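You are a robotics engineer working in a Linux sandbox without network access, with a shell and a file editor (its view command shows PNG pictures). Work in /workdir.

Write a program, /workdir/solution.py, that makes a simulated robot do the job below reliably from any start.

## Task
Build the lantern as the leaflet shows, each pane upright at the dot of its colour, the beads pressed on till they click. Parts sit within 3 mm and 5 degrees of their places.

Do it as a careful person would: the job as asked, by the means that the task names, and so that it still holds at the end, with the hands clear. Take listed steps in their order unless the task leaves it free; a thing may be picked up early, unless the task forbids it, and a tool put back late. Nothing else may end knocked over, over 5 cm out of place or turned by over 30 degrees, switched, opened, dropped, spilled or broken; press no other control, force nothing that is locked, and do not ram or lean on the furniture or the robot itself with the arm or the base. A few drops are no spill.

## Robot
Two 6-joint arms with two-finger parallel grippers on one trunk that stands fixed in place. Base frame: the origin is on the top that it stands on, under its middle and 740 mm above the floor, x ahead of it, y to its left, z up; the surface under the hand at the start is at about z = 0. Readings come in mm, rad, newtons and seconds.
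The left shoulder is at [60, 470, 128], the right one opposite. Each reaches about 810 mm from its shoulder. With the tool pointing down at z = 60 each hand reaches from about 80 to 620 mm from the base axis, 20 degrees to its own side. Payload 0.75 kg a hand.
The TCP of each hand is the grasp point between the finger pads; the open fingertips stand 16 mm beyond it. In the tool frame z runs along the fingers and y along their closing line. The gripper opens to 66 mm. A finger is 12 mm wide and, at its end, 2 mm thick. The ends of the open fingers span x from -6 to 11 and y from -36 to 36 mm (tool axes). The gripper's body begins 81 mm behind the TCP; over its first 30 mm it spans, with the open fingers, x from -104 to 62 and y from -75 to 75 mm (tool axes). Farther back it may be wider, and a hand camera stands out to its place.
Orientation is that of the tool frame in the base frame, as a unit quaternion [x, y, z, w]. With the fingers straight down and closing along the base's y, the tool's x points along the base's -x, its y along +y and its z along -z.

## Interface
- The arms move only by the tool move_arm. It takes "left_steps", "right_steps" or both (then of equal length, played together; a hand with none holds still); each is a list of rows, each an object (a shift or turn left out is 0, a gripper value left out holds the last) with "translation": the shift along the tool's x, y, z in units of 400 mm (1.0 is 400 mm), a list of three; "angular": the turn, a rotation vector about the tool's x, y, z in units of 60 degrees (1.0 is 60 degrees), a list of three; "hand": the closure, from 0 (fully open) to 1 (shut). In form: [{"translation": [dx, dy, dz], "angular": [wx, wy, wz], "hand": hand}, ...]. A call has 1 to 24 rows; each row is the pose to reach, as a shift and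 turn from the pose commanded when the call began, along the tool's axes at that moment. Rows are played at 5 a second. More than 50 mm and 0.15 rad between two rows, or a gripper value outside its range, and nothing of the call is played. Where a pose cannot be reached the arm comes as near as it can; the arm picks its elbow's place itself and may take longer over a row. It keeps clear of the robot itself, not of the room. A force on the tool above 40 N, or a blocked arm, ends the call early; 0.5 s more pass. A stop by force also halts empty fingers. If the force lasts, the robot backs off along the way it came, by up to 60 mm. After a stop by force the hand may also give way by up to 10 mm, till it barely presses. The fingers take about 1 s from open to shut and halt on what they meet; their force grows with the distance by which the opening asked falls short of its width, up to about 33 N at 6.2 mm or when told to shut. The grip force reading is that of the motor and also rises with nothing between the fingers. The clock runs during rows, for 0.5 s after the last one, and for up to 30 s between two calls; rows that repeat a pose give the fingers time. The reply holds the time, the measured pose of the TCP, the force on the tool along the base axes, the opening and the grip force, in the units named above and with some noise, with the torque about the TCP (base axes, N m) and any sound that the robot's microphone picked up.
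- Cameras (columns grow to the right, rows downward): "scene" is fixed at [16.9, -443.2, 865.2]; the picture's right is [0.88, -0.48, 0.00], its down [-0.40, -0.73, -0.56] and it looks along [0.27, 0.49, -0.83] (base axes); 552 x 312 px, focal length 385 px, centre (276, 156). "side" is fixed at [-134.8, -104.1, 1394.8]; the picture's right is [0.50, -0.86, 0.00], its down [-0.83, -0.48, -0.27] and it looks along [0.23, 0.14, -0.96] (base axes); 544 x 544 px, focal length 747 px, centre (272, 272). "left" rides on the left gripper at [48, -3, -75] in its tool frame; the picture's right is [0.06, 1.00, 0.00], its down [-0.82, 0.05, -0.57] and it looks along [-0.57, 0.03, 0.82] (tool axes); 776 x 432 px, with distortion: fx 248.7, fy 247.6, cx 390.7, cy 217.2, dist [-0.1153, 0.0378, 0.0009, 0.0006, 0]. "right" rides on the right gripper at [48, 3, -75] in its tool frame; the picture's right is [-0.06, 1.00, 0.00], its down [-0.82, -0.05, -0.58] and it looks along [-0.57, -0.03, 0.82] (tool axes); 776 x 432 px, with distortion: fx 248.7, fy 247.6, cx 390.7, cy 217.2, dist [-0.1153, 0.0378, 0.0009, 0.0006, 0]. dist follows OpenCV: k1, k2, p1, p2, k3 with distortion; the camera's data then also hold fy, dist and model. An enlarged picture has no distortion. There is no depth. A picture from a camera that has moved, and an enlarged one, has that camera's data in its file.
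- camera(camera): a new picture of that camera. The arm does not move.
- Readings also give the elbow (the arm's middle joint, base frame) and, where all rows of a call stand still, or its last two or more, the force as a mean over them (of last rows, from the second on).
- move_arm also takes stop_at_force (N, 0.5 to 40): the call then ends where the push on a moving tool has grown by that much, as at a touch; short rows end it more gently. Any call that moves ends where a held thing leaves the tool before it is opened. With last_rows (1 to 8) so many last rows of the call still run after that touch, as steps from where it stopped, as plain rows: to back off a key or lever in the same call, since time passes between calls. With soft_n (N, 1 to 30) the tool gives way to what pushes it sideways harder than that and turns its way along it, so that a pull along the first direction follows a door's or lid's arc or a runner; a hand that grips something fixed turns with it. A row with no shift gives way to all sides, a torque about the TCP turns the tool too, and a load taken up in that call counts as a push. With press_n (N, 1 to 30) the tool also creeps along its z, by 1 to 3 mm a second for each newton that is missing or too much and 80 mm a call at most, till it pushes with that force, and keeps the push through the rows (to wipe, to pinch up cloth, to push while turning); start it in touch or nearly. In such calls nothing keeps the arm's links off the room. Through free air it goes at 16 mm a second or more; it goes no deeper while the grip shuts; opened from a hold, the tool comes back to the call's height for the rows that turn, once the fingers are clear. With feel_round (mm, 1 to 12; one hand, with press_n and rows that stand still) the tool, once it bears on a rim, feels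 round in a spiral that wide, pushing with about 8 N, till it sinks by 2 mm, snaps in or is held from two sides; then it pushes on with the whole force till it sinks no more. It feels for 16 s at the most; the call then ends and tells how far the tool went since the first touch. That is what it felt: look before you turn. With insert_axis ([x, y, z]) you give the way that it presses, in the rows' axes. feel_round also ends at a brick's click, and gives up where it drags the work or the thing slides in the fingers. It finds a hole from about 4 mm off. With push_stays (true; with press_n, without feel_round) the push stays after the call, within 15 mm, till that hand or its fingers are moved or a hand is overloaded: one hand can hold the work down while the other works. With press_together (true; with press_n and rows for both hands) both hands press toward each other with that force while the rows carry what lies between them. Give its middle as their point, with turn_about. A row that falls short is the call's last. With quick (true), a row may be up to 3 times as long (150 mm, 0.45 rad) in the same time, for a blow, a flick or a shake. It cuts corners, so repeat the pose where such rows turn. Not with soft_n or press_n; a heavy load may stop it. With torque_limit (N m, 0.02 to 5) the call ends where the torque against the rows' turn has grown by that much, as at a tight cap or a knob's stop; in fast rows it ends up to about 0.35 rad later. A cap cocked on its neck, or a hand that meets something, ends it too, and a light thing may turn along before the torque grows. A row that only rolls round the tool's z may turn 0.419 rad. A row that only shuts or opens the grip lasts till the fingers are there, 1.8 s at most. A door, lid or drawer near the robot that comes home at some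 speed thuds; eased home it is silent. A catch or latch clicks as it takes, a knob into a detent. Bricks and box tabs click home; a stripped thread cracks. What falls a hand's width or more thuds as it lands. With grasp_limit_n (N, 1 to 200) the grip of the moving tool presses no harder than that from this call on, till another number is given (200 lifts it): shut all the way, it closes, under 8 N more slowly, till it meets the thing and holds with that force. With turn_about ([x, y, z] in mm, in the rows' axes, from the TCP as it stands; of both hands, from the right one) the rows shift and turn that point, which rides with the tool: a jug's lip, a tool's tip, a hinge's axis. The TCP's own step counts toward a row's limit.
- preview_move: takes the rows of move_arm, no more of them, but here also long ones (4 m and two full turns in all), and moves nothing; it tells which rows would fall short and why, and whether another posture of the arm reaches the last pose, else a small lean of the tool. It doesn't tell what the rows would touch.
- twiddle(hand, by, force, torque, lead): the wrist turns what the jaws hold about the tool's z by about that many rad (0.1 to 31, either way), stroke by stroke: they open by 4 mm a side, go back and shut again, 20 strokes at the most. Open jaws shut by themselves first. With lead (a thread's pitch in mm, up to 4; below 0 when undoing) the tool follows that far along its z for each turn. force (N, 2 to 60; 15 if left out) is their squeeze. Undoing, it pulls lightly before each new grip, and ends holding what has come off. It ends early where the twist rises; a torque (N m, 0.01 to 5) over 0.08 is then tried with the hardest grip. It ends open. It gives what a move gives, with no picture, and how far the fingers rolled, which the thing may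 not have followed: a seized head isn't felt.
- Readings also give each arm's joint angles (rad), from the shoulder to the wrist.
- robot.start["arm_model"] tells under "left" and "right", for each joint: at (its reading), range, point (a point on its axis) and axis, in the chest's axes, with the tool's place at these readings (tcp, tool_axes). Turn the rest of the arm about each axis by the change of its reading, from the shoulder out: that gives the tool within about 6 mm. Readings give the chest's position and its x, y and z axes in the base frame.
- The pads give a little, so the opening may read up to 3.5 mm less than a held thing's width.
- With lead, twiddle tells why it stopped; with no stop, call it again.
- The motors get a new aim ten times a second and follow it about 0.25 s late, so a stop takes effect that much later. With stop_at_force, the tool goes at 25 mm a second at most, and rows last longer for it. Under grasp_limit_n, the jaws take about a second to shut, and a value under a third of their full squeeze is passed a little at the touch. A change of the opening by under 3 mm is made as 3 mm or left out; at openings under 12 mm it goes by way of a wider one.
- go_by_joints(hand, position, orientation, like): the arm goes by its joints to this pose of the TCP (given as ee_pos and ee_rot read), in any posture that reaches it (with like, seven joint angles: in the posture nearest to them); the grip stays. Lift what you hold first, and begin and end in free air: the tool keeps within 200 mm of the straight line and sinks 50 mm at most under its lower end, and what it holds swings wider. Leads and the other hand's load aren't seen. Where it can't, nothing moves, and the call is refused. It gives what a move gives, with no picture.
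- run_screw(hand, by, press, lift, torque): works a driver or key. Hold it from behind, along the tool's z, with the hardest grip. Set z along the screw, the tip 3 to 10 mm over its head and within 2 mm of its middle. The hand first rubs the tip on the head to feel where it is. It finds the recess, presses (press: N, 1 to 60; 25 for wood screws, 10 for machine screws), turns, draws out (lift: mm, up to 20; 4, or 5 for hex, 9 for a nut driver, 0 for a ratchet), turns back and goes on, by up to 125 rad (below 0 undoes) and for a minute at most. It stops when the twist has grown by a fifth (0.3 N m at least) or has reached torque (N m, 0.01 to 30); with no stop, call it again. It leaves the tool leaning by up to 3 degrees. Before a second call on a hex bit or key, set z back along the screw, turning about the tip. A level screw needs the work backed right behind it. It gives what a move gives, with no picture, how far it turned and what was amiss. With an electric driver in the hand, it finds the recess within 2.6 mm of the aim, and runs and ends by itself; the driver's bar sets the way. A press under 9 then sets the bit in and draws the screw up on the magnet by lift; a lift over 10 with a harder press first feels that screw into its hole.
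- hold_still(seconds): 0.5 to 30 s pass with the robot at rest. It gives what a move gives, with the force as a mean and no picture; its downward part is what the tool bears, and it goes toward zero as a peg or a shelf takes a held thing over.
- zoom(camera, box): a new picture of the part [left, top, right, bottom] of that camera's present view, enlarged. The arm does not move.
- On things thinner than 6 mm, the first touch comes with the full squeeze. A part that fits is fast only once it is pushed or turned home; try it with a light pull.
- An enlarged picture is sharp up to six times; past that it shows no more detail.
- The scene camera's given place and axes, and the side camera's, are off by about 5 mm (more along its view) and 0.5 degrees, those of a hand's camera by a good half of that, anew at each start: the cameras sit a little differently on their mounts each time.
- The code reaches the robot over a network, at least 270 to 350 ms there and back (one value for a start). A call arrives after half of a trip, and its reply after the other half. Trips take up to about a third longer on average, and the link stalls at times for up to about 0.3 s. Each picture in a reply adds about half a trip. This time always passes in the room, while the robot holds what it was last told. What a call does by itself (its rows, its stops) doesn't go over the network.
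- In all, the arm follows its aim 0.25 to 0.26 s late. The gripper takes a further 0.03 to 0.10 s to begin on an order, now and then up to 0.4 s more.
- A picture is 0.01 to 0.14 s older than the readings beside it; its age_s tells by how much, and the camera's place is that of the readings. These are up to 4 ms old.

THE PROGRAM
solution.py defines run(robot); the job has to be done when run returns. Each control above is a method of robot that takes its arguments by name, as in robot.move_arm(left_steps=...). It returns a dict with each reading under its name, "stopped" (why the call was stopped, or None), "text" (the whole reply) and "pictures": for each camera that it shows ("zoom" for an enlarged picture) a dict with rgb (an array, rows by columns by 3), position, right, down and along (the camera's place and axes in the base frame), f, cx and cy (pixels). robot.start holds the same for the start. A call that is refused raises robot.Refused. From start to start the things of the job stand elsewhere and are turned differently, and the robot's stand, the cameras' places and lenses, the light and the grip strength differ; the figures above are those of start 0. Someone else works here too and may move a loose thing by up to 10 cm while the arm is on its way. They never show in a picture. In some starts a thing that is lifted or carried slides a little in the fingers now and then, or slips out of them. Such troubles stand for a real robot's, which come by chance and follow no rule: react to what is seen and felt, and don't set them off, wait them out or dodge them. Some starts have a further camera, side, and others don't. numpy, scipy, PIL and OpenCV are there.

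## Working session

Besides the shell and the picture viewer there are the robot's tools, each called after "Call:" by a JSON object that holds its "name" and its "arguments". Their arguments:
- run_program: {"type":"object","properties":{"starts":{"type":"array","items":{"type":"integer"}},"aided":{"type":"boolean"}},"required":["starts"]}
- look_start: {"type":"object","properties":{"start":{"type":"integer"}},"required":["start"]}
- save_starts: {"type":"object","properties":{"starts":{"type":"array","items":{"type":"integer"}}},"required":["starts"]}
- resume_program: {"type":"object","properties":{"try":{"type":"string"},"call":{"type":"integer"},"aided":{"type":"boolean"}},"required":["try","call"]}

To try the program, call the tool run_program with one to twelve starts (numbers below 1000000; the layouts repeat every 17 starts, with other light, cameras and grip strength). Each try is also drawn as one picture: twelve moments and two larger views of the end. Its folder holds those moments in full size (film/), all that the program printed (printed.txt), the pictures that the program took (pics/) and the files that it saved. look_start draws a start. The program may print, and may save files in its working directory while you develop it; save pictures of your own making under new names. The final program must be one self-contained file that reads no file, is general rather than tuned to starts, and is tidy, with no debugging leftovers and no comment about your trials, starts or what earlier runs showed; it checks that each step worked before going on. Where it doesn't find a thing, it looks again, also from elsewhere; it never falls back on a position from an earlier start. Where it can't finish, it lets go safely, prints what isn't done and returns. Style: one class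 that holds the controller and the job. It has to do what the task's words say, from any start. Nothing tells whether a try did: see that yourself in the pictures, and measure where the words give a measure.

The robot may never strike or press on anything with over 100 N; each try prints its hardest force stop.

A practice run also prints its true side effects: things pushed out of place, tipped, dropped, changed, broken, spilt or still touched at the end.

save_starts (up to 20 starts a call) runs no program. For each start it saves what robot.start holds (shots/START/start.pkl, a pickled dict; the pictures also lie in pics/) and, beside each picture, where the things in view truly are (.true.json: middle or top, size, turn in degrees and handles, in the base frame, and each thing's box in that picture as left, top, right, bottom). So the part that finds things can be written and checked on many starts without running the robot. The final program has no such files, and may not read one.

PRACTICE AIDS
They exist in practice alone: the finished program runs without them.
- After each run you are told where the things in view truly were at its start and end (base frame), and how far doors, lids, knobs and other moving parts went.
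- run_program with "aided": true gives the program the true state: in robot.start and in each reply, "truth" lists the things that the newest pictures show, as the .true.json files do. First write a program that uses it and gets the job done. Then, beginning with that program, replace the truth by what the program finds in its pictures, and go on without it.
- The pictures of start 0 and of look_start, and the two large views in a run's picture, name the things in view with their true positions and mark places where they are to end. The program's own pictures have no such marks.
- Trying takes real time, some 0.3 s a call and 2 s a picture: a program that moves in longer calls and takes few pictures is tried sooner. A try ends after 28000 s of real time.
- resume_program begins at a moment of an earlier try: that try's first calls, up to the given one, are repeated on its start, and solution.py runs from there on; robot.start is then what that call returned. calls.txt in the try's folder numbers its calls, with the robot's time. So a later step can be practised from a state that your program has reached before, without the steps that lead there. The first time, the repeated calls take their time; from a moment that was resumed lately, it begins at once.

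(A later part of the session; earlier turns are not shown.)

```bash
cd /workdir; ls; ls src dev; wc -l src/*.py; cat src/a_head.py
```

```text
dev
m1.png
m2.png
m3.png
mont.py
pics
runs
shots
solution.py
src
start0
truth_all.txt
dev:
__pycache__
cal1.py
cal2.py
cal3.py
cal4.py
collect.py
data.py
fake.py
lg
lib0.py
meas1.py
meas2.py
plan.py
plot.py
replay.py
stub.py
traces.py
vis0.py
wrap.py

src:
__pycache__
a_head.py
b_shapes.py
c_vision.py
d_calib.py
e_body.py
f_job.py
  129 src/a_head.py
  186 src/b_shapes.py
  270 src/c_vision.py
   40 src/d_calib.py
  111 src/e_body.py
  891 src/f_job.py
 1627 total
"""Builds the lantern of the leaflet with two arms.

Lengths are in mm and angles in rad. Poses are 4 x 4 matrices in a frame that lies on the table
and nearly matches the robot's base frame. A thing's own frame is at the middle of its foot.
"""
import functools
import itertools
import re
from types import SimpleNamespace

import cv2
import numpy as np
from scipy.ndimage import gaussian_filter1d
from scipy.optimize import least_squares
from scipy.sparse.csgraph import dijkstra
from scipy.spatial import cKDTree
from scipy.spatial.transform import Rotation

HANDS = ("left", "right")
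OTHER = {"left": "right", "right": "left"}
X, Y, Z = 0, 1, 2
DEG = np.pi / 180
QUARTER = np.pi / 2
CORNERS = ((1, 1), (-1, 1), (-1, -1), (1, -1))


# ---------------------------------------------------------------- poses

def shift(x=0.0, y=0.0, z=0.0):
    """The pose (or poses, for arrays) of a plain shift."""
    by = np.stack(np.broadcast_arrays(x, y, z), axis=-1)
    pose = np.tile(np.eye(4), by.shape[:-1] + (1, 1))
    pose[..., :3, 3] = by
    return pose


def turn(axis, angle):
    """The pose (or poses, for an array) of a turn about X, Y or Z."""
    pose = np.tile(np.eye(4), np.shape(angle) + (1, 1))
    i, j = (axis + 1) % 3, (axis + 2) % 3
    pose[..., i, i] = pose[..., j, j] = np.cos(angle)
    pose[..., j, i] = np.sin(angle)
    pose[..., i, j] = -np.sin(angle)
    return pose


def frame(axes, origin):
    """The pose with these three axes, made square, at this origin."""
    pose = shift(*origin)
    pose[:3, :3] = Rotation.from_matrix(np.transpose(axes)).as_matrix()
    return pose


def twist(six):
    """The pose of a shift and a rotation vector."""
    pose = shift(*six[:3])
    pose[:3, :3] = Rotation.from_rotvec(six[3:]).as_matrix()
    return pose


def untwist(pose):
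    return np.r_[pose[:3, 3], Rotation.from_matrix(pose[:3, :3]).as_rotvec()]


def inv(pose):
    return np.linalg.inv(pose)


def apply(pose, points):
    """Points carried by a pose, or by each of several poses."""
    moved = np.atleast_2d(points) @ np.swapaxes(pose[..., :3, :3], -1, -2) + pose[..., None, :3, 3]
    return moved[..., 0, :] if np.ndim(points) == 1 else moved


def unit(vectors):
    return vectors / (np.linalg.norm(vectors, axis=-1, keepdims=True) + 1e-12)


def wrap(angle):
    return (angle + np.pi) % (2 * np.pi) - np.pi


# ---------------------------------------------------------------- arms
# An arm's six angles: bearing, rise of the upper arm, bend of the elbow, roll of the forearm,
# pitch of the wrist and roll of the tool. The elbow is kept up and the wrist pitched down.

def arm_frames(arm, angles):
    """The frames of the upper arm, the forearm and the tool."""
    a = np.moveaxis(np.asarray(angles, float), -1, 0)
    upper = arm.root @ turn(Z, a[0]) @ turn(Y, -a[1])
    fore = upper @ shift(arm.links[0]) @ turn(Y, -a[2])
    wrist = fore @ shift(arm.links[1]) @ turn(X, a[3]) @ turn(Y, a[4]) @ turn(X, a[5])
    return upper, fore, wrist @ shift(arm.links[2]) @ turn(Y, QUARTER)


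def tool_pose(arm, angles):
    return arm_frames(arm, angles)[2]


def arm_angles(arm, poses):
    """The angles that give these tool poses; NaN where they are too far away."""
    first, second, third = arm.links
    wrist = inv(arm.root) @ poses @ turn(Y, -QUARTER) @ shift(-third)
    x, y, z = np.moveaxis(wrist[..., :3, 3], -1, 0)
    with np.errstate(invalid="ignore"):
        bend = -np.arccos((x * x + y * y + z * z - first ** 2 - second ** 2) / (2 * first * second))
    bearing = np.arctan2(y, x)
    rise = np.arctan2(z, np.hypot(x, y)) - np.arctan2(second * np.sin(bend), first + second * np.cos(bend))
    rest = turn(Y, rise + bend) @ turn(Z, -bearing) @ wrist
    return np.stack([bearing, rise, bend, np.arctan2(rest[..., 1, 0], -rest[..., 2, 0]),
                     np.arccos(np.clip(rest[..., 0, 0], -1, 1)),
                     np.arctan2(rest[..., 0, 1], rest[..., 0, 2])], axis=-1)


def nominal_arm(start, hand):
    """Shoulder, link lengths and ranges from the robot's own model."""
    model = start["arm_model"][hand]
    chest = frame(start["chest axes"], start["chest position"])
    joints = [0, 1, 3, 4, 5, 6]
    shoulder, elbow, wrist, tcp = apply(chest, np.array([model["point"][i] for i in (1, 3, 5)] + [model["tcp"]]))
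    arm = SimpleNamespace(root=shift(*shoulder),
                          links=np.linalg.norm([elbow - shoulder, wrist - elbow, tcp - wrist], axis=1))
    angles = arm_angles(arm, chest @ frame(model["tool_axes"], model["tcp"]))
    back = inv(tool_pose(arm, angles))
    axes = np.array([untwist(tool_pose(arm, angles + 0.1 * step) @ back)[3:] for step in np.eye(6)])
    signs = np.sign(np.sum(axes * (np.array(model["axis"])[joints] @ chest[:3, :3].T), axis=1))
    spans = np.array(model["range"])[joints] - np.array(model["at"])[joints, None]
    arm.low, arm.high = np.sort(angles[:, None] + signs[:, None] * spans, axis=1).T
    return arm
```

```bash
cd /workdir; cat src/e_body.py; cat dev/plan.py
```

```text
from d_calib import *
#<<<

# ---------------------------------------------------------------- the robot's own body

OPEN = 66.0
# A finger's pieces in the tool's frame: from x to x, the thickness, and from z to z.
FINGER = ((-6, 7, 4, 4, 16), (-11, 12, 9, -12, 4), (-19, 19, 17, -34, -12), (-25, 25, 22, -76, -34))
GRIPPER = np.array([box(22, 75, -100, -76), box(28, 28, -135, -100), box(38, 42, -215, -135),
                    box(38, 24, -145, -88, (-66, 0)), box(21, 9, -92, -66, (43, 0))])
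UPPER_ARM = np.array([[(70, -45, -20), (330, 45, 75)]], float)
FOREARM = np.array([[(-25, -40, -28), (325, 40, 28)]], float)
MAST = np.array([box(50, 50, 0, 50), box(32, 32, 50, 105), box(130, 130, 640, 760, (-130, 0))]
                + [box(28, 18, z, z + 60, (22 - 0.32 * z, 0)) for z in range(100, 640, 60)])
FOOT = np.array([box(95, 95, 0, 20), box(66, 66, 20, 85), box(60, 55, 0, 70, (-140, 0))])
FRICTION = np.array([4.5, 10, 6.5, 2.5, 2.5, 4]) / 1000  # what the joints trail behind their aim
STIFFNESS = np.array([290, 290, 290, 95, 95, 95.0])     # N m for a rad
LEVERS = np.array([550, 550, 420, 200, 220, 110.0])     # mm that the hand may move for a rad of each joint


def gripper_boxes(gap):
    fingers = [box((x1 - x0) / 2, thick / 2, z0, z1, ((x0 + x1) / 2, side * (gap + thick) / 2))
               for x0, x1, thick, z0, z1 in FINGER for side in (-1, 1)]
    return np.vstack([fingers, GRIPPER])


@functools.cache
def link_points(gap):
    """Points over the upper arm, the forearm and the gripper, each in its own frame."""
    boxes = gripper_boxes(gap)
    return skin(UPPER_ARM, 35), skin(FOREARM, 30), np.vstack([skin(boxes[:8], 9), skin(boxes[8:], 16)])


def arm_solids(arm, angles, gap):
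    """The links of an arm as pairs of a pose and boxes."""
    return list(zip(arm_frames(arm, angles), (UPPER_ARM, FOREARM, gripper_boxes(gap))))


def box_distance(points, boxes):
    """How far the nearest of some points is from some boxes, for each row of points."""
    points = points[..., None, :]
    beyond = np.maximum(np.maximum(boxes[:, 0] - points, points - boxes[:, 1]), 0)
    return np.linalg.norm(beyond, axis=-1).min(axis=(-1, -2))


def comfort(arm, angles):
    """How far, in rad, postures are from the joints' ends, a stretched elbow and a straight wrist.
    It is below 0 for those that are out of reach or bring the gripper near its own arm or foot."""
    spare = np.concatenate([angles - arm.low, arm.high - angles, -0.25 - angles[..., 2:3], angles[..., 4:5] - 0.2,
                            2.0 - np.abs(angles[..., 3:4])], axis=-1).min(axis=-1)
    spare = np.nan_to_num(spare, nan=-1.0)
    fine = spare > 0
    upper, fore, tool = arm_frames(arm, angles[fine])
    corners = skin(np.vstack([GRIPPER[[0, 3]], [box(6, 36, 15, 16)]]), 999)
    apart = np.minimum(box_distance(apply(inv(upper) @ tool, corners), UPPER_ARM) - 20,
                       box_distance(apply(inv(fore) @ tool, corners), FOREARM))
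    from_foot = box_distance(apply(inv(tool), np.array([(*arm.root[:2, 3], 20)])), gripper_boxes(OPEN))
    spare[fine] = np.minimum(spare[fine], np.minimum(apart - 15, from_foot - 130) / 100)
    return spare


def span(angles, others):
    """About how far the hand moves between postures."""
    return np.linalg.norm((angles - others) * LEVERS, axis=-1)


def between(start, end, step, lever=200):
    """The poses of a straight move, without the first one, in steps of under so many mm. A turn
    counts by what it moves the end of a lever."""
    move = untwist(inv(start) @ end)
    count = int(max(np.linalg.norm(move[:3]), lever * np.linalg.norm(move[3:])) / step) + 1
    return start @ np.array([twist(move * part) for part in np.linspace(0, 1, count + 1)[1:]])


def sag(angles):
    """What the joints hang below their aim."""
    return (np.array([0, 11, 11, 0, 0, 0]) + np.array([0, 15, -3, 0, 0, 0]) * np.cos(angles[1])) / 1000


def push_lead(arm, angles, point):
    """How far the joints must be aimed ahead to push straight down with 1 N at a point of the tool."""
    heights = apply(tool_pose(arm, angles + 1e-3 * np.eye(7, 6)), point)[:, 2]
    return (heights[6] - heights[:6]) / STIFFNESS


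# ---------------------------------------------------------------- grips

# For each hold: where along the thing the pads go and how far down the fingertips may reach, the
# number of ways round, the most that the tool leans, the width held and the opening to take it.
GRIPS = {
    "light": SimpleNamespace(places=[(0, 6.5)], ways=24, lean=70, width=38, opening=54),
    "flame": SimpleNamespace(places=[(0, 14)], ways=24, lean=80, width=9, opening=26),
    "post": SimpleNamespace(places=[(0, 66)], ways=4, lean=70, width=24, opening=48),
    "pane": SimpleNamespace(places=[(0, 67), (-16, 67), (16, 67), (-21, 42), (21, 42)], ways=2, lean=80, width=3, opening=24),
    "roof": SimpleNamespace(places=[(0, 11)], ways=4, lean=60, width=34, opening=60),
    "bead": SimpleNamespace(places=[(0, 4)], ways=24, lean=60, width=18, opening=36),
}
PAD = 8.0       # the middle of the pads, beyond the TCP


@functools.cache
def grip_poses(hold):
    """Tool poses in a thing's frame that close level across it, and a cost for each."""
    grip = GRIPS[hold]
    x, z, tilt = np.array([(x, z, lean * DEG) for x, z in grip.places for lean in range(-grip.lean, grip.lean + 1, 10)]).T
    poses = shift(x, 0, z + 8 * np.cos(tilt) + 6.5 * np.abs(np.sin(tilt))) @ turn(Y, np.pi - tilt) @ shift(z=-PAD)
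    return poses, (tilt / (40 * DEG)) ** 2 + np.abs(x) / 30


def ways_round(kind):
    return turn(Z, np.arange(GRIPS[kind].ways) * 2 * np.pi / GRIPS[kind].ways)
"""Dry run of the planner on the true layouts."""
import sys,time,re; sys.path.insert(0,'/workdir/dev')
from fake import *
np.set_printoptions(precision=2,suppress=True,linewidth=200)
KIND={'battery tea light':'light','cap bead':'bead','grooved post':'post','lantern base':'base','lantern roof':'roof','slotted block':'block'}
LEAF={0:(564,2,-85),1:(610,-69,-84),2:(617,172,-84),4:(595,-42,-101),6:(632,131,-89),7:(648,-92,-93),8:(646,85,-91),9:(565,35,-89),11:(635,9,-92),12:(550,58,-90),13:(678,22,-90)}
def layout(S,L):
    txt=open('/workdir/truth_all.txt').read().split('--- ')[S+1]
    for m in re.finditer(r'   ([a-z ]+) \[(.*?)\] \[.*?\] (\S+)',txt):
        if m[1] in KIND: x,y,z=eval(m[2]); L.scene.append(new_thing(KIND[m[1]],SHAPES[KIND[m[1]]](),shift(x,y)@turn(Z,float(m[3])*DEG)))
    get=lambda k:[t for t in L.scene if t.kind==k]
    L.base=get('base')[0]; L.dots=dict(yellow=0,blue=1,green=2,red=3)
    for c,x in zip(('green','red','blue','yellow'),SLOTS[::-1]):
        p=new_thing('pane',pane_shape(c),shift(x,0,6)@turn(Z,QUARTER),get('block')[0]); p.colour=c; L.scene.append(p)
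    if S in LEAF: x,y,a=LEAF[S]; L.scene.append(new_thing('leaflet',leaflet_shape(),shift(x,y)@turn(Z,a*DEG)@shift(y=-97)))
    L.floor=0.; L.table=np.float32([pose_of(t)[:2,3] for t in L.scene]+[a.root[:2,3] for a in L.arms.values()])
tilt=lambda g:round(np.degrees(np.arccos(-g[2,2])))
if __name__=='__main__':
  for S in map(int,sys.argv[1:]):
    L=Lantern(Fake(S)); layout(S,L); t0=time.time(); out=[]
    for kind,colour,seat in L.seats():
        things=[t for t in L.scene if t.kind==kind and t.colour==colour and not t.seated]; s=kind[:2]+':'
        try:
            thing,hand,grip=L.choose(things,seat)
            for _ in range(4):
                way=L.way_on(hand,thing,grip[None],np.zeros(1),seat); s+=f'{hand[0].upper()}{tilt(grip)}'+'f'*(thing.hold=='flame')
                if way.spot is None: s+=f'({way.cost:.0f})'; break
                if way.taking is not None: hand,grip=OTHER[hand],way.taking; s+='~'
                else: thing.local=way.spot; s+='_'; thing,hand,grip=L.choose([thing],seat)
        except RuntimeError as e: s+='FAIL'; thing=things[0]
        thing.parent,thing.local,thing.seated=L.base,seat,True; out.append(s)
    print(S,' '.join(out),f'{time.time()-t0:.0f}s',flush=True)
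```

```bash
cd /workdir; sed -n 1,470p src/f_job.py
```

```text
from e_body import *
#<<<

# ---------------------------------------------------------------- the job

ROOM = 25.0         # kept round the arm and its load on the way
BACK = 55.0         # how far behind a grip the hand starts
HOVER = 140.0       # the height of a part's foot when it is brought over the base
LIFT = 35.0         # how far a part goes straight up from the table
FLAT = np.array([1, 1, 0, 0, 0, 1.0])                   # the play of a thing that stands on the table
FINEST = 3.5        # pixels to a mm, at most, in an enlarged picture
VIEW_PLAY = np.array([1.0] * 3 + [0.3 * DEG] * 3)
STOCK = {"leaflet": 1, "block": 1, "roof": 1, "post": 4, "light": 1, "bead": 4}
LEAST = {"light": 0.45, "post": 0.5, "pane": 0.5, "roof": 0.5, "bead": 0.25}
# How high above its seat a part's foot comes free of what it slides on or into.
ENTRY = {"light": 5.0, "post": ROD_TIP - DECK, "pane": POST_TOP - DECK, "roof": ROD_TIP - POST_TOP, "bead": ROD_TIP - ROOF_TOP}
# How far above its seat a part may be let go.
LOOSE = {"light": 2.7, "post": 8.0, "pane": 8.0, "roof": 4.0, "bead": 4.0}


def play_of(length, angle):
    return np.array([length] * 3 + [angle * DEG] * 3)


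def new_thing(kind, form, local, parent=None):
    return SimpleNamespace(kind=kind, hold=kind, shape=form, local=local, parent=parent, colour=None, seated=False, likeness=1.0, misses=0)


def corners(thing, tools=None):
    boxes = thing.shape.boxes
    return apply(pose_of(thing, tools), skin([(boxes[:, 0].min(axis=0), boxes[:, 1].max(axis=0))], 999))


class Lantern:
    """Drives both arms, keeps track of the parts and puts them together."""

    def __init__(self, robot):
        self.robot, self.reply = robot, robot.start
        self.lenses = {name: robot.start["pictures"][name] for name in HANDS + ("scene",)}
        self.balance = {name: table_grey(lens) for name, lens in self.lenses.items()}
        self.nominal = {hand: nominal_arm(robot.start, hand) for hand in HANDS}
        for hand, arm in self.nominal.items():
            arm.camera = inv(self.reading(hand)) @ camera_pose(self.lenses[hand])
        self.arms = {hand: corrected_arm(self.nominal[hand], 0 * ERROR_PLAY) for hand in HANDS}
        self.drives = {hand: SimpleNamespace() for hand in HANDS}
        for hand in HANDS:
            self.lose_aim(hand)
        self.fixtures = np.vstack([MAST] + [FOOT + (*arm.root[:2, 3], 0) for arm in self.nominal.values()])
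        self.fixture_cloud = skin(self.fixtures, 14)
        self.floor = 260.0      # nothing goes lower till the table has been looked over
        self.scene, self.base, self.dots, self.table = [], None, {}, None
        self.snaps = 0
        self.barred = {hand: [] for hand in HANDS}
        self.rng = np.random.default_rng(0)

    # ------------------------------------------------------------ readings

    def reading(self, hand):
        pose = shift(*self.reply[hand + "_ee_pos"])
        pose[:3, :3] = Rotation.from_quat(self.reply[hand + "_ee_rot"]).as_matrix()
        return pose

    def angles(self, hand):
        return arm_angles(self.nominal[hand], self.reading(hand)) + self.arms[hand].offsets

    def tool(self, hand):
        return tool_pose(self.arms[hand], self.angles(hand))

    def tools(self):
        return {hand: self.tool(hand) for hand in HANDS}

    def gap(self, hand):
        return self.reply[hand + "_finger_gap"]

    def load(self, hand):
        return next((thing for thing in self.scene if thing.parent == hand), None)

    # ------------------------------------------------------------ moving

    def lose_aim(self, hand):
        """Goes on from the reading, where the pose that the robot aims at isn't known."""
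        vars(self.drives[hand]).update(aim=self.reading(hand), goal=self.angles(hand), lead=-sag(self.angles(hand)),
                                       slack=np.zeros(6), known=False)

    def renew_aim(self, hand):
        """Gives the robot a known pose to aim at."""
        drive = self.drives[hand]
        angles = self.angles(hand)
        pose = tool_pose(self.nominal[hand], angles + sag(angles) - self.arms[hand].offsets)
        try:
            self.reply = self.robot.go_by_joints(hand=hand, position=pose[:3, 3].tolist(), like=self.reply[hand + "_joint angles"],
                                                 orientation=Rotation.from_matrix(pose[:3, :3]).as_quat().tolist())
        except self.robot.Refused:
            return
        self.lose_aim(hand)
        if not self.reply["stopped"]:
            drive.aim, drive.known, drive.lead = pose, True, np.zeros(6)

    def play(self, hand, path, gap=None, push=0.0):
        """Sends an arm through these angles, each a little ahead for friction, and by push. Returns
        whether it went all the way."""
        drive, aims = self.drives[hand], [self.drives[hand].aim]
        if not np.isfinite(path).all():
            raise RuntimeError("a pose is out of reach")
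        for angles in path:
            drive.slack = np.clip(drive.slack + 6 * (angles - drive.goal), -FRICTION, FRICTION)
            drive.goal = angles
            ahead = angles + sag(angles) + drive.lead + drive.slack + push
            aims.extend(between(aims[-1], tool_pose(self.nominal[hand], ahead - self.arms[hand].offsets), 48, 340))
        closure = {} if gap is None else {"hand": 1 - gap / OPEN}
        for first in range(1, len(aims), 24):
            moves = [untwist(inv(drive.aim) @ aim) for aim in aims[first:first + 24]]
            rows = [{"translation": (move[:3] / 400).tolist(), "angular": (move[3:] / (60 * DEG)).tolist(), **closure} for move in moves]
            self.reply = self.robot.move_arm(**{hand + "_steps": rows})
            drive.aim = aims[first + len(rows) - 1]
            self.snaps += bool(re.search("heard:.*(snap|click)", self.reply["text"]))
            if "out of reach" in self.reply["text"]:
                self.barred[hand].append(drive.goal)
            if "out of reach" in self.reply["text"] or self.reply["stopped"]:
                self.lose_aim(hand)
                return False
        return True

    def set_gap(self, hand, gap):
        self.play(hand, [self.drives[hand].goal] * 2, gap)

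    def slide(self, hand, pose, step=8.0, push=0.0):
        """Moves the tool in a straight line, by so many mm a row."""
        arm = self.arms[hand]
        poses = between(tool_pose(arm, self.drives[hand].goal), pose, step)
        path = arm_angles(arm, np.concatenate([poses, poses[-1:]]))
        if np.abs(np.diff(np.vstack([self.drives[hand].goal, path]), axis=0)).max() > 0.5:
            raise RuntimeError("the wrist is at its end")
        return self.play(hand, path, push=push)

    def make_up(self, hand, pose, share=0.8):
        """Makes up, in later moves, for a share of what the tool is short of a pose. Returns that."""
        drive, short = self.drives[hand], np.clip(arm_angles(self.arms[hand], pose) - self.angles(hand), -0.02, 0.02)
        drive.lead = np.clip(drive.lead + share * np.nan_to_num(short), -0.04, 0.04)
        return short

    def settle(self, hand, pose, within, tries):
        """Moves the tool to a pose nearby, and makes up for what it falls short till the pads are
        within so many mm. Returns whether nothing held it back."""
        drive, going = self.drives[hand], self.slide(hand, pose)
        for _ in range(tries):
            if not going or np.abs(apply(self.tool(hand) - pose, (0, 0, PAD))).max() < within:
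                break
            drive.slack = np.clip(drive.slack + 4 * self.make_up(hand, pose, 0.7), -FRICTION, FRICTION)
            going = self.play(hand, [drive.goal] * 2)
        return going and np.abs(apply(self.tool(hand) - pose, (0, 0, PAD))).max() < within + 3

    def travel(self, hand, goal, gap=None):
        """Takes an arm to a posture by a free way."""
        drive = self.drives[hand]
        if not np.isfinite(goal).all():
            raise RuntimeError("a pose is out of reach")
        if not drive.known and self.clearance(hand, self.angles(hand)[None])[0] > 12:
            self.renew_aim(hand)
        for stop in self.route(hand, goal):
            drive.lead = drive.lead * (not drive.known)
            speed = 0.75 if self.load(hand) else 1.0
            poses = tool_pose(self.arms[hand], np.linspace(drive.goal, stop, 9))
            steps = np.array([untwist(move) for move in inv(poses[:-1]) @ poses[1:]])
            count = int(8 * max(np.linalg.norm(steps[:, :3], axis=1).max() / 36, np.linalg.norm(steps[:, 3:], axis=1).max() / 0.11) / speed) + 1
            parts = np.r_[np.arange(1, count + 1) / count, 1][:, None]
            if not self.play(hand, drive.goal + parts * (stop - drive.goal), gap):
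                raise RuntimeError(f"the {hand} arm was stopped on its way")
            if span(self.angles(hand), stop) > 30:
                self.lose_aim(hand)
                raise RuntimeError(f"the {hand} arm didn't get where it was sent")

    def park(self, hand):
        x, y = self.arms[hand].root[:2, 3]
        goal = arm_angles(self.arms[hand], shift(x + 230, y, 350) @ turn(Y, np.pi))
        if span(self.angles(hand), goal) > 30:
            self.travel(hand, goal)

    # ------------------------------------------------------------ keeping clear

    def arm_points(self, hand, angles, gap=None):
        """Points over an arm and its gripper: as it is, with its load, or empty and open by gap."""
        frames, load = arm_frames(self.arms[hand], angles), self.load(hand)
        parts = list(zip(frames, link_points(round(self.gap(hand) if gap is None else gap))))
        if load and gap is None:
            parts.append((frames[2] @ load.local, load.shape.cloud))
        return np.concatenate([apply(pose, points) for pose, points in parts], axis=-2)

    def obstacles(self, hand, ignore=None, other_arm=True):
        """Search trees of the things and of the other arm, each with the extra room that it needs."""
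        things = [t for t in self.scene if t.parent not in HANDS and t is not ignore]
        clouds = [(np.vstack([self.fixture_cloud] + [apply(pose_of(t), t.shape.cloud) for t in things]), 0.0)]
        if other_arm:
            clouds.append((self.arm_points(OTHER[hand], self.angles(OTHER[hand])), 25.0))
        return [(cKDTree(cloud), extra) for cloud, extra in clouds]

    def clearance(self, hand, angles, gap=None, obstacles=None):
        """How near an arm comes to anything in each of these postures, up to a little over ROOM."""
        points, back = self.arm_points(hand, angles, gap), inv(tool_pose(self.arms[hand], angles))
        links = sum(len(part) for part in link_points(0)[:2])
        room = np.minimum(points[:, links:, 2].min(axis=1) - self.floor, ROOM + 10)
        for tree, extra in obstacles or self.obstacles(hand):
            distances, numbers = tree.query(points, distance_upper_bound=ROOM + 10 + extra)
            nearest = np.take_along_axis(numbers, np.argpartition(distances, 50)[:, :50], axis=1) % tree.n
            inner = box_distance(apply(back, tree.data[nearest]), gripper_boxes(self.gap(hand) if gap is None else gap))
            room = np.minimum(room, np.minimum(distances.min(axis=1), inner) - extra)
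        return room

    def route(self, hand, goal):
        """The stops of a short free way to a posture."""
        arm, obstacles = self.arms[hand], self.obstacles(hand)
        ends = np.array([self.drives[hand].goal, goal])
        at_ends = self.clearance(hand, ends, obstacles=obstacles)

        def free(a, b):
            way = np.linspace(a, b, int(span(a, b) / 22) + 3)[1:-1]
            need = np.minimum((at_ends - 2 + 0.12 * span(way[:, None], ends)).min(axis=1), ROOM)
            return all(np.all(self.clearance(hand, way[i::3], obstacles=obstacles) > need[i::3]) for i in range(min(3, len(way))))

        if free(*ends):
            return ends[1:]
        poses = tool_pose(arm, ends)
        near = [arm_angles(arm, moved) for far in (60, 130, 220) for moved in (shift(z=far) @ poses, poses @ shift(z=-far))]
        near += [ends + (0, rise, 0, 0, 0, 0) for rise in (0.15, 0.3, 0.5)]
        mixed = ends[0] + self.rng.uniform(0, 1, (60, 6)) * (ends[1] - ends[0]) + self.rng.normal((0, 0.35, 0, 0, 0, 0), 0.25, (60, 6))
        stops = np.vstack(near + [mixed])
        stops = stops[comfort(arm, stops) > 0]
        stops = np.vstack([ends, stops[self.clearance(hand, stops, obstacles=obstacles) > ROOM]])
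        lengths, tried = span(stops[:, None], stops) + 120, set()
        lengths[0, 1] = lengths[1, 0] = np.inf
        for _ in range(150):
            before, way = dijkstra(lengths, indices=1, return_predecessors=True)[1], [0]
            while way[-1] not in (1, -9999):
                way.append(before[way[-1]])
            if way[-1] != 1:
                break
            for leg in zip(way, way[1:]):
                if leg not in tried and not free(*stops[list(leg)]):
                    lengths[leg] = lengths[leg[::-1]] = np.inf
                    break
                tried.add(leg)
            else:
                return stops[way[1:]]
        raise RuntimeError(f"the {hand} arm finds no free way")

    # ------------------------------------------------------------ looking

    def snap(self, camera, points=None):
        """An enlarged picture round these points, or of the whole view, with the arms' readings."""
        lens = self.lenses[camera]
        size = np.array(lens["rgb"].shape[1::-1])
        low, high = 0 * size, size
        if points is not None:
            pose = self.tool(camera) @ self.arms[camera].camera if camera in HANDS else camera_pose(lens)
            pixels = project(SimpleNamespace(pose=pose, focal=lens["f"], centre=(lens["cx"], lens["cy"])), points).clip(0, size)
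            least = max(1 / 6, lens["f"] / FINEST / np.linalg.norm(points.mean(axis=0) - pose[:3, 3]))
            half = size * np.clip(np.max((np.ptp(pixels, axis=0) * 1.1 + 8) / size), min(least, 1), 1) / 2
            middle = np.clip((pixels.min(axis=0) + pixels.max(axis=0)) / 2, half, size - half)
            low, high = middle - half, middle + half
        picture = self.robot.zoom(camera=camera, box=np.r_[low, high].clip(0, np.tile(size, 2)).tolist())["pictures"]["zoom"]
        read = {hand: self.reading(hand) for hand in HANDS}
        if camera in HANDS:
            read[camera] = camera_pose(picture) @ inv(self.nominal[camera].camera)
        return SimpleNamespace(camera=camera, picture=picture, gaps={hand: self.gap(hand) for hand in HANDS},
                               angles={hand: arm_angles(self.nominal[hand], read[hand]) for hand in HANDS})

    def view(self, shot):
        """A picture placed by what is now known of the arms."""
        view = make_view(shot.picture, camera_pose(shot.picture), self.balance[shot.camera])
        view.robot = [(np.eye(4), self.fixtures)]
        for hand, arm in self.arms.items():
            solids = arm_solids(arm, shot.angles[hand] + arm.offsets, shot.gaps[hand])
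            view.tools[hand] = solids[2][0]
            if hand == shot.camera:
                view.pose, solids = view.tools[hand] @ arm.camera, [(view.tools[hand], solids[2][1][:-1])]
            view.robot += solids
        return view

    def look(self, camera, points=None):
        return self.view(self.snap(camera, points))

    def viewpoints(self, hand, points, elevations, distances, rolls=(-70, -35, 0, 35, 70), aside=22, ignore=None):
        """Postures from which a hand's camera looks at some points, with the directions of sight
        and the share of the points that nothing hides."""
        arm, middle = self.arms[hand], points.mean(axis=0)
        bearing, elevation, distance = (part.ravel() for part in np.meshgrid(np.arange(0, 360, 15) * DEG, np.array(elevations) * DEG, distances))
        eyes = shift(*middle) @ turn(Z, bearing) @ turn(Y, QUARTER + elevation) @ shift(z=-distance)
        poses = eyes[:, None] @ turn(Z, np.array(rolls) * DEG) @ turn(Y, aside * DEG) @ shift(*-arm.camera[:3, 3])
        angles = arm_angles(arm, poses)
        fine = (comfort(arm, angles) > 0.1) & (poses[..., 2, 3] > self.floor + ROOM) & (poses[..., 0, 3] > 0)
        tools, other = self.tools(), OTHER[hand]
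        solids = [(np.eye(4), self.fixtures)] + arm_solids(self.arms[other], self.angles(other), self.gap(other))
        solids += [(pose_of(t, tools), t.shape.boxes) for t in self.scene if t is not ignore]
        shown = np.zeros(len(eyes))
        for i in np.flatnonzero(fine.any(axis=1)):
            shown[i] = 1 - np.any([hidden(points, eyes[i, :3, 3], *solid, own=True) for solid in solids], axis=0).mean()
        rows = np.nonzero(fine)[0]
        return angles[fine], eyes[rows, :3, 2], shown[rows]

    def best_free(self, hand, angles, merits):
        """The number of the best of these postures that is free."""
        obstacles = self.obstacles(hand)
        order = np.argsort(span(angles, self.angles(hand)) / 5000 - merits)
        for first in range(0, len(order), 20):
            few = order[first:first + 20]
            few = few[self.clearance(hand, angles[few], obstacles=obstacles) > ROOM]
            if len(few):
                return few[0]
        raise RuntimeError(f"the {hand} camera finds no place to look from")

    def go_best(self, hand, angles, merits):
        """Takes an arm to the best of these postures that is free, and returns that."""
        best = angles[self.best_free(hand, angles, merits)]
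        self.travel(hand, best, None if self.load(hand) else OPEN)
        return best

    def locate(self, thing, views, play, least=0.3):
        """Fits a thing to some views. If it isn't there, it stays as it was and False is returned."""
        before, scene = thing.local, [t for t in self.scene if t is not thing] + [thing]
        seek(views, thing, play, scene)
        gain = seek(views, thing, play / 3, scene)
        loose = [(view, VIEW_PLAY) for view in views] if len(views) > 1 else []
        share, count = refine(views, [(thing, play / 3)] + loose, scene).get(id(thing), (0, 0))
        if gain < 0.2 or share < least or count < 15:
            thing.local = before
        return thing.local is not before

    # ------------------------------------------------------------ getting to know the table

    def look_over(self, hand, wide=0.0):
        """Pictures of a hand's side of the table from high above."""
        side, shots = np.sign(self.arms[hand].root[1, 3]), []
        for x, y in ((400, 420), (130, 230), (380, 30)):
            points = oblong(60, 60, 0, np.array([x, side * y]) + self.rng.uniform(-wide, wide, 2))
            angles, sights, shown = self.viewpoints(hand, points, (50, 65, 80), (470, 540), range(-180, 180, 30), aside=12)
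            self.go_best(hand, angles, shown - sights[:, 2] + self.rng.uniform(0, wide / 300, len(shown)))
            shots.append(self.snap(hand))
        self.park(hand)
        return shots

    def find_base(self, shots):
        """The base's rough pose, from the picture that shows it best."""
        found = []
        for view in map(self.view, shots):
            base = new_thing("base", base_shape(), next(likely_places([view], base_shape(), {}, [])))
            seek([view], base, FLAT * play_of(10, 6), [base])
            gain = seek([view], base, FLAT * play_of(4, 3), [base])
            share, count = refine([view], [(base, FLAT * play_of(4, 3))], [base]).get(id(base), (0, 0))
            found.append((gain * share * min(count, 100), base))
        return max(found, key=lambda pair: pair[0])[1]

    def sight_base(self, hand, sightings, shots, colours):
        """Looks at the base from several sides, for the arm's errors and the colours of the dots."""
        base, play = self.base, play_of(6, 3.2)
        points = corners(base)
        angles, _, shown = self.viewpoints(hand, points, (30, 42, 55, 70, 82), (300, 360, 430, 520), ignore=base)
        far = np.linalg.norm(tool_pose(self.arms[hand], angles)[:, :3, 3] - points.mean(axis=0), axis=1)
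        visited, misses = [self.angles(hand)], 0
        while len(visited) < 9 and misses < 3:
            novelty = np.min([np.linalg.norm((angles - old) * (2, 1.5, 1.5, 1, 1, 0.5), axis=1) for old in visited], axis=0)
            visited.append(self.go_best(hand, angles, np.minimum(novelty, 1.5) + 3 * shown - far / 500))
            shot = self.snap(hand, points + 0.35 * (points - points.mean(axis=0)))
            view = self.view(shot)
            seek([view], view, play, [base], base)
            seek([view], view, play * (1, 1, 1, 0.3, 0.3, 0.5), [base], base)
            if refine([view], [(view, 2 * play), (base, 0 * play)], [base]).get(id(base), (0, 0))[0] < 0.55:
                misses += 1
                continue
            sightings.append((hand, shot.angles[hand], inv(view.pose) @ base.local))
            dots = project(view, apply(base.local, circle(DOT_OUT, DECK, count=4)))
            colours += [sample(colour_map(view, colour), dots[None])[0] for colour in PANE_COLOURS]
            if len(visited) % 4 == 2:
                shots.append(self.snap(hand))
        self.park(hand)

    def calibrate(self, shots):
        """Finds the base, and from it how the arms truly stand. Returns whether that worked."""
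        self.base = self.find_base(shots)
        self.scene, sightings, colours = [self.base], [], np.zeros((4, 4))
        for hand in HANDS:
            self.sight_base(hand, sightings, shots, colours)
        for _ in range(2):
            if min(sum(hand == seen[0] for seen in sightings) for hand in HANDS) < 5:
                return False
            errors, pose, misses = solve_errors(self.nominal, sightings, self.base.local)
            sightings = [seen for seen, miss in zip(sightings, misses) if miss < 1.5]
        for hand in HANDS:
            self.drives[hand].goal = self.drives[hand].goal + errors[hand][:6] - self.arms[hand].offsets
            self.arms[hand] = corrected_arm(self.nominal[hand], errors[hand])
        self.base.local = pose
        order = max(itertools.permutations(range(4)), key=lambda dots: colours[range(4), dots].sum())
        self.dots = dict(zip(PANE_COLOURS, order))
        return True

    def try_out(self, kind, pose, views):
        """A thing fitted to the views from a rough pose, with how much it looks like its kind."""
        thing = new_thing(kind, SHAPES[kind](), pose)
        play = FLAT * play_of(4 + thing.shape.boxes[0, 1, 0] / 20, 8 if thing.shape.symmetry < 24 else 0)
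        scene = self.scene + [thing]
        seek(views, thing, play, scene)
        gain = seek(views, thing, play / 2, scene)
        share, points = refine(views, [(thing, play / 2)], scene).get(id(thing), (0, 0))
        thing.likeness = gain * share * points / (points + 40)
        return thing

    def find(self, kind, count, views, known):
        """Adds to the scene what looks like this kind of thing, till that many clearly do."""
        found = []
        for pose in itertools.islice(likely_places(views, SHAPES[kind](), known, self.scene), 2 * count + 3):
            starts = [pose @ turn(Z, angle * DEG) for angle in ((0, 30, 60) if kind == "post" else (0,))]
            thing = max((self.try_out(kind, start, views) for start in starts), key=lambda t: t.likeness)
            apart = min(np.linalg.norm((pose_of(t) - thing.local)[:2, 3]) for t in self.scene if t.parent not in HANDS)
            if thing.likeness > 0.08 and apart > 17:
                self.scene.append(thing)
                found.append(thing)
            if sum(t.likeness > 0.22 for t in found) >= count:
                break
        return found

    def find_panes(self, block, colours, views):
        """Adds the panes of these colours that stand in the block."""
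        fits = {}
        for colour, slot in itertools.product(colours, SLOTS):
            pane = new_thing("pane", pane_shape(colour), shift(slot, 0, 6) @ turn(Z, QUARTER), block)
            pane.colour, pane.likeness = colour, seek(views, pane, np.array([1.5, 1.5, 0, 0, 1.5 * DEG, 0]), [block, pane])
            fits[colour, slot] = pane
        choices = [[fits[pair] for pair in zip(colours, slots)] for slots in itertools.permutations(SLOTS, len(colours))]
        self.scene += [pane for pane in max(choices, key=lambda panes: sum(p.likeness for p in panes)) if pane.likeness > 0.12]

    def take_stock(self, views):
        """Finds what stands on the table. Returns whether all parts are there."""
        before, known = self.scene, {}
        self.scene = [t for t in before if t.seated or t is self.base or t.parent in HANDS]
        taken = [t.colour or t.kind for t in self.scene]
        for kind, count in STOCK.items():
            if count > taken.count(kind):
                found = self.find(kind, count - taken.count(kind), views, known)
                if kind == "block" and found:
                    self.find_panes(max(found, key=lambda t: t.likeness), [c for c in PANE_COLOURS if c not in taken], views)
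        names = [t.colour or t.kind for t in self.scene]
        return all(names.count(name) >= STOCK.get(name, 1) for name in PANE_COLOURS + ("roof", "post", "light", "bead"))

    def follow_base(self, views):
        """Finds the base again, with what is on it, wherever it has got to."""
        base, built = self.base, [t for t in self.scene if rides_on(t, self.base)]
        signs = [(weight / (2 if t.kind == "post" else 1), colour, apply(inv(base.local) @ pose_of(t), points))
                 for t in built for weight, colour, points in t.shape.signs if weight > 0 or t.kind in ("base", "roof")]
        places = likely_places(views, SimpleNamespace(signs=signs, symmetry=4, boxes=base.shape.boxes), {}, [])
        before, found = base.local, []
        for base.local in [before] + list(itertools.islice(places, 3)):
            seek(views, base, FLAT * play_of(8, 6), built)
            gain = seek(views, base, FLAT * play_of(3, 2), built)
            refine(views, [(base, FLAT * play_of(3, 2))], built)
            found.append((gain, base.local))
        poses = max(found, key=lambda pair: pair[0])[1] @ turn(Z, np.arange(4) * QUARTER)
        dots = circle(DOT_OUT, DECK, count=4)
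        merits = [0.1 * np.trace(inv(before) @ pose)
                  + sum(sample(colour_map(view, colour), project(view, apply(pose, dots[[side]]))[None]).item() / 255
                        for view in views for colour, side in self.dots.items()) for pose in poses]
        base.local = poses[np.argmax(merits)]

    def look_round(self, wide):
        """Pictures of the whole table."""
        for hand in HANDS:
            self.park(hand)
        return [self.snap("scene")] + [shot for hand in HANDS for shot in self.look_over(hand, wide)]

    def settle_views(self, shots):
        """The views of some pictures. The fixed camera's is the first, and is set right by the base."""
        views = [self.view(shot) for shot in shots]
```

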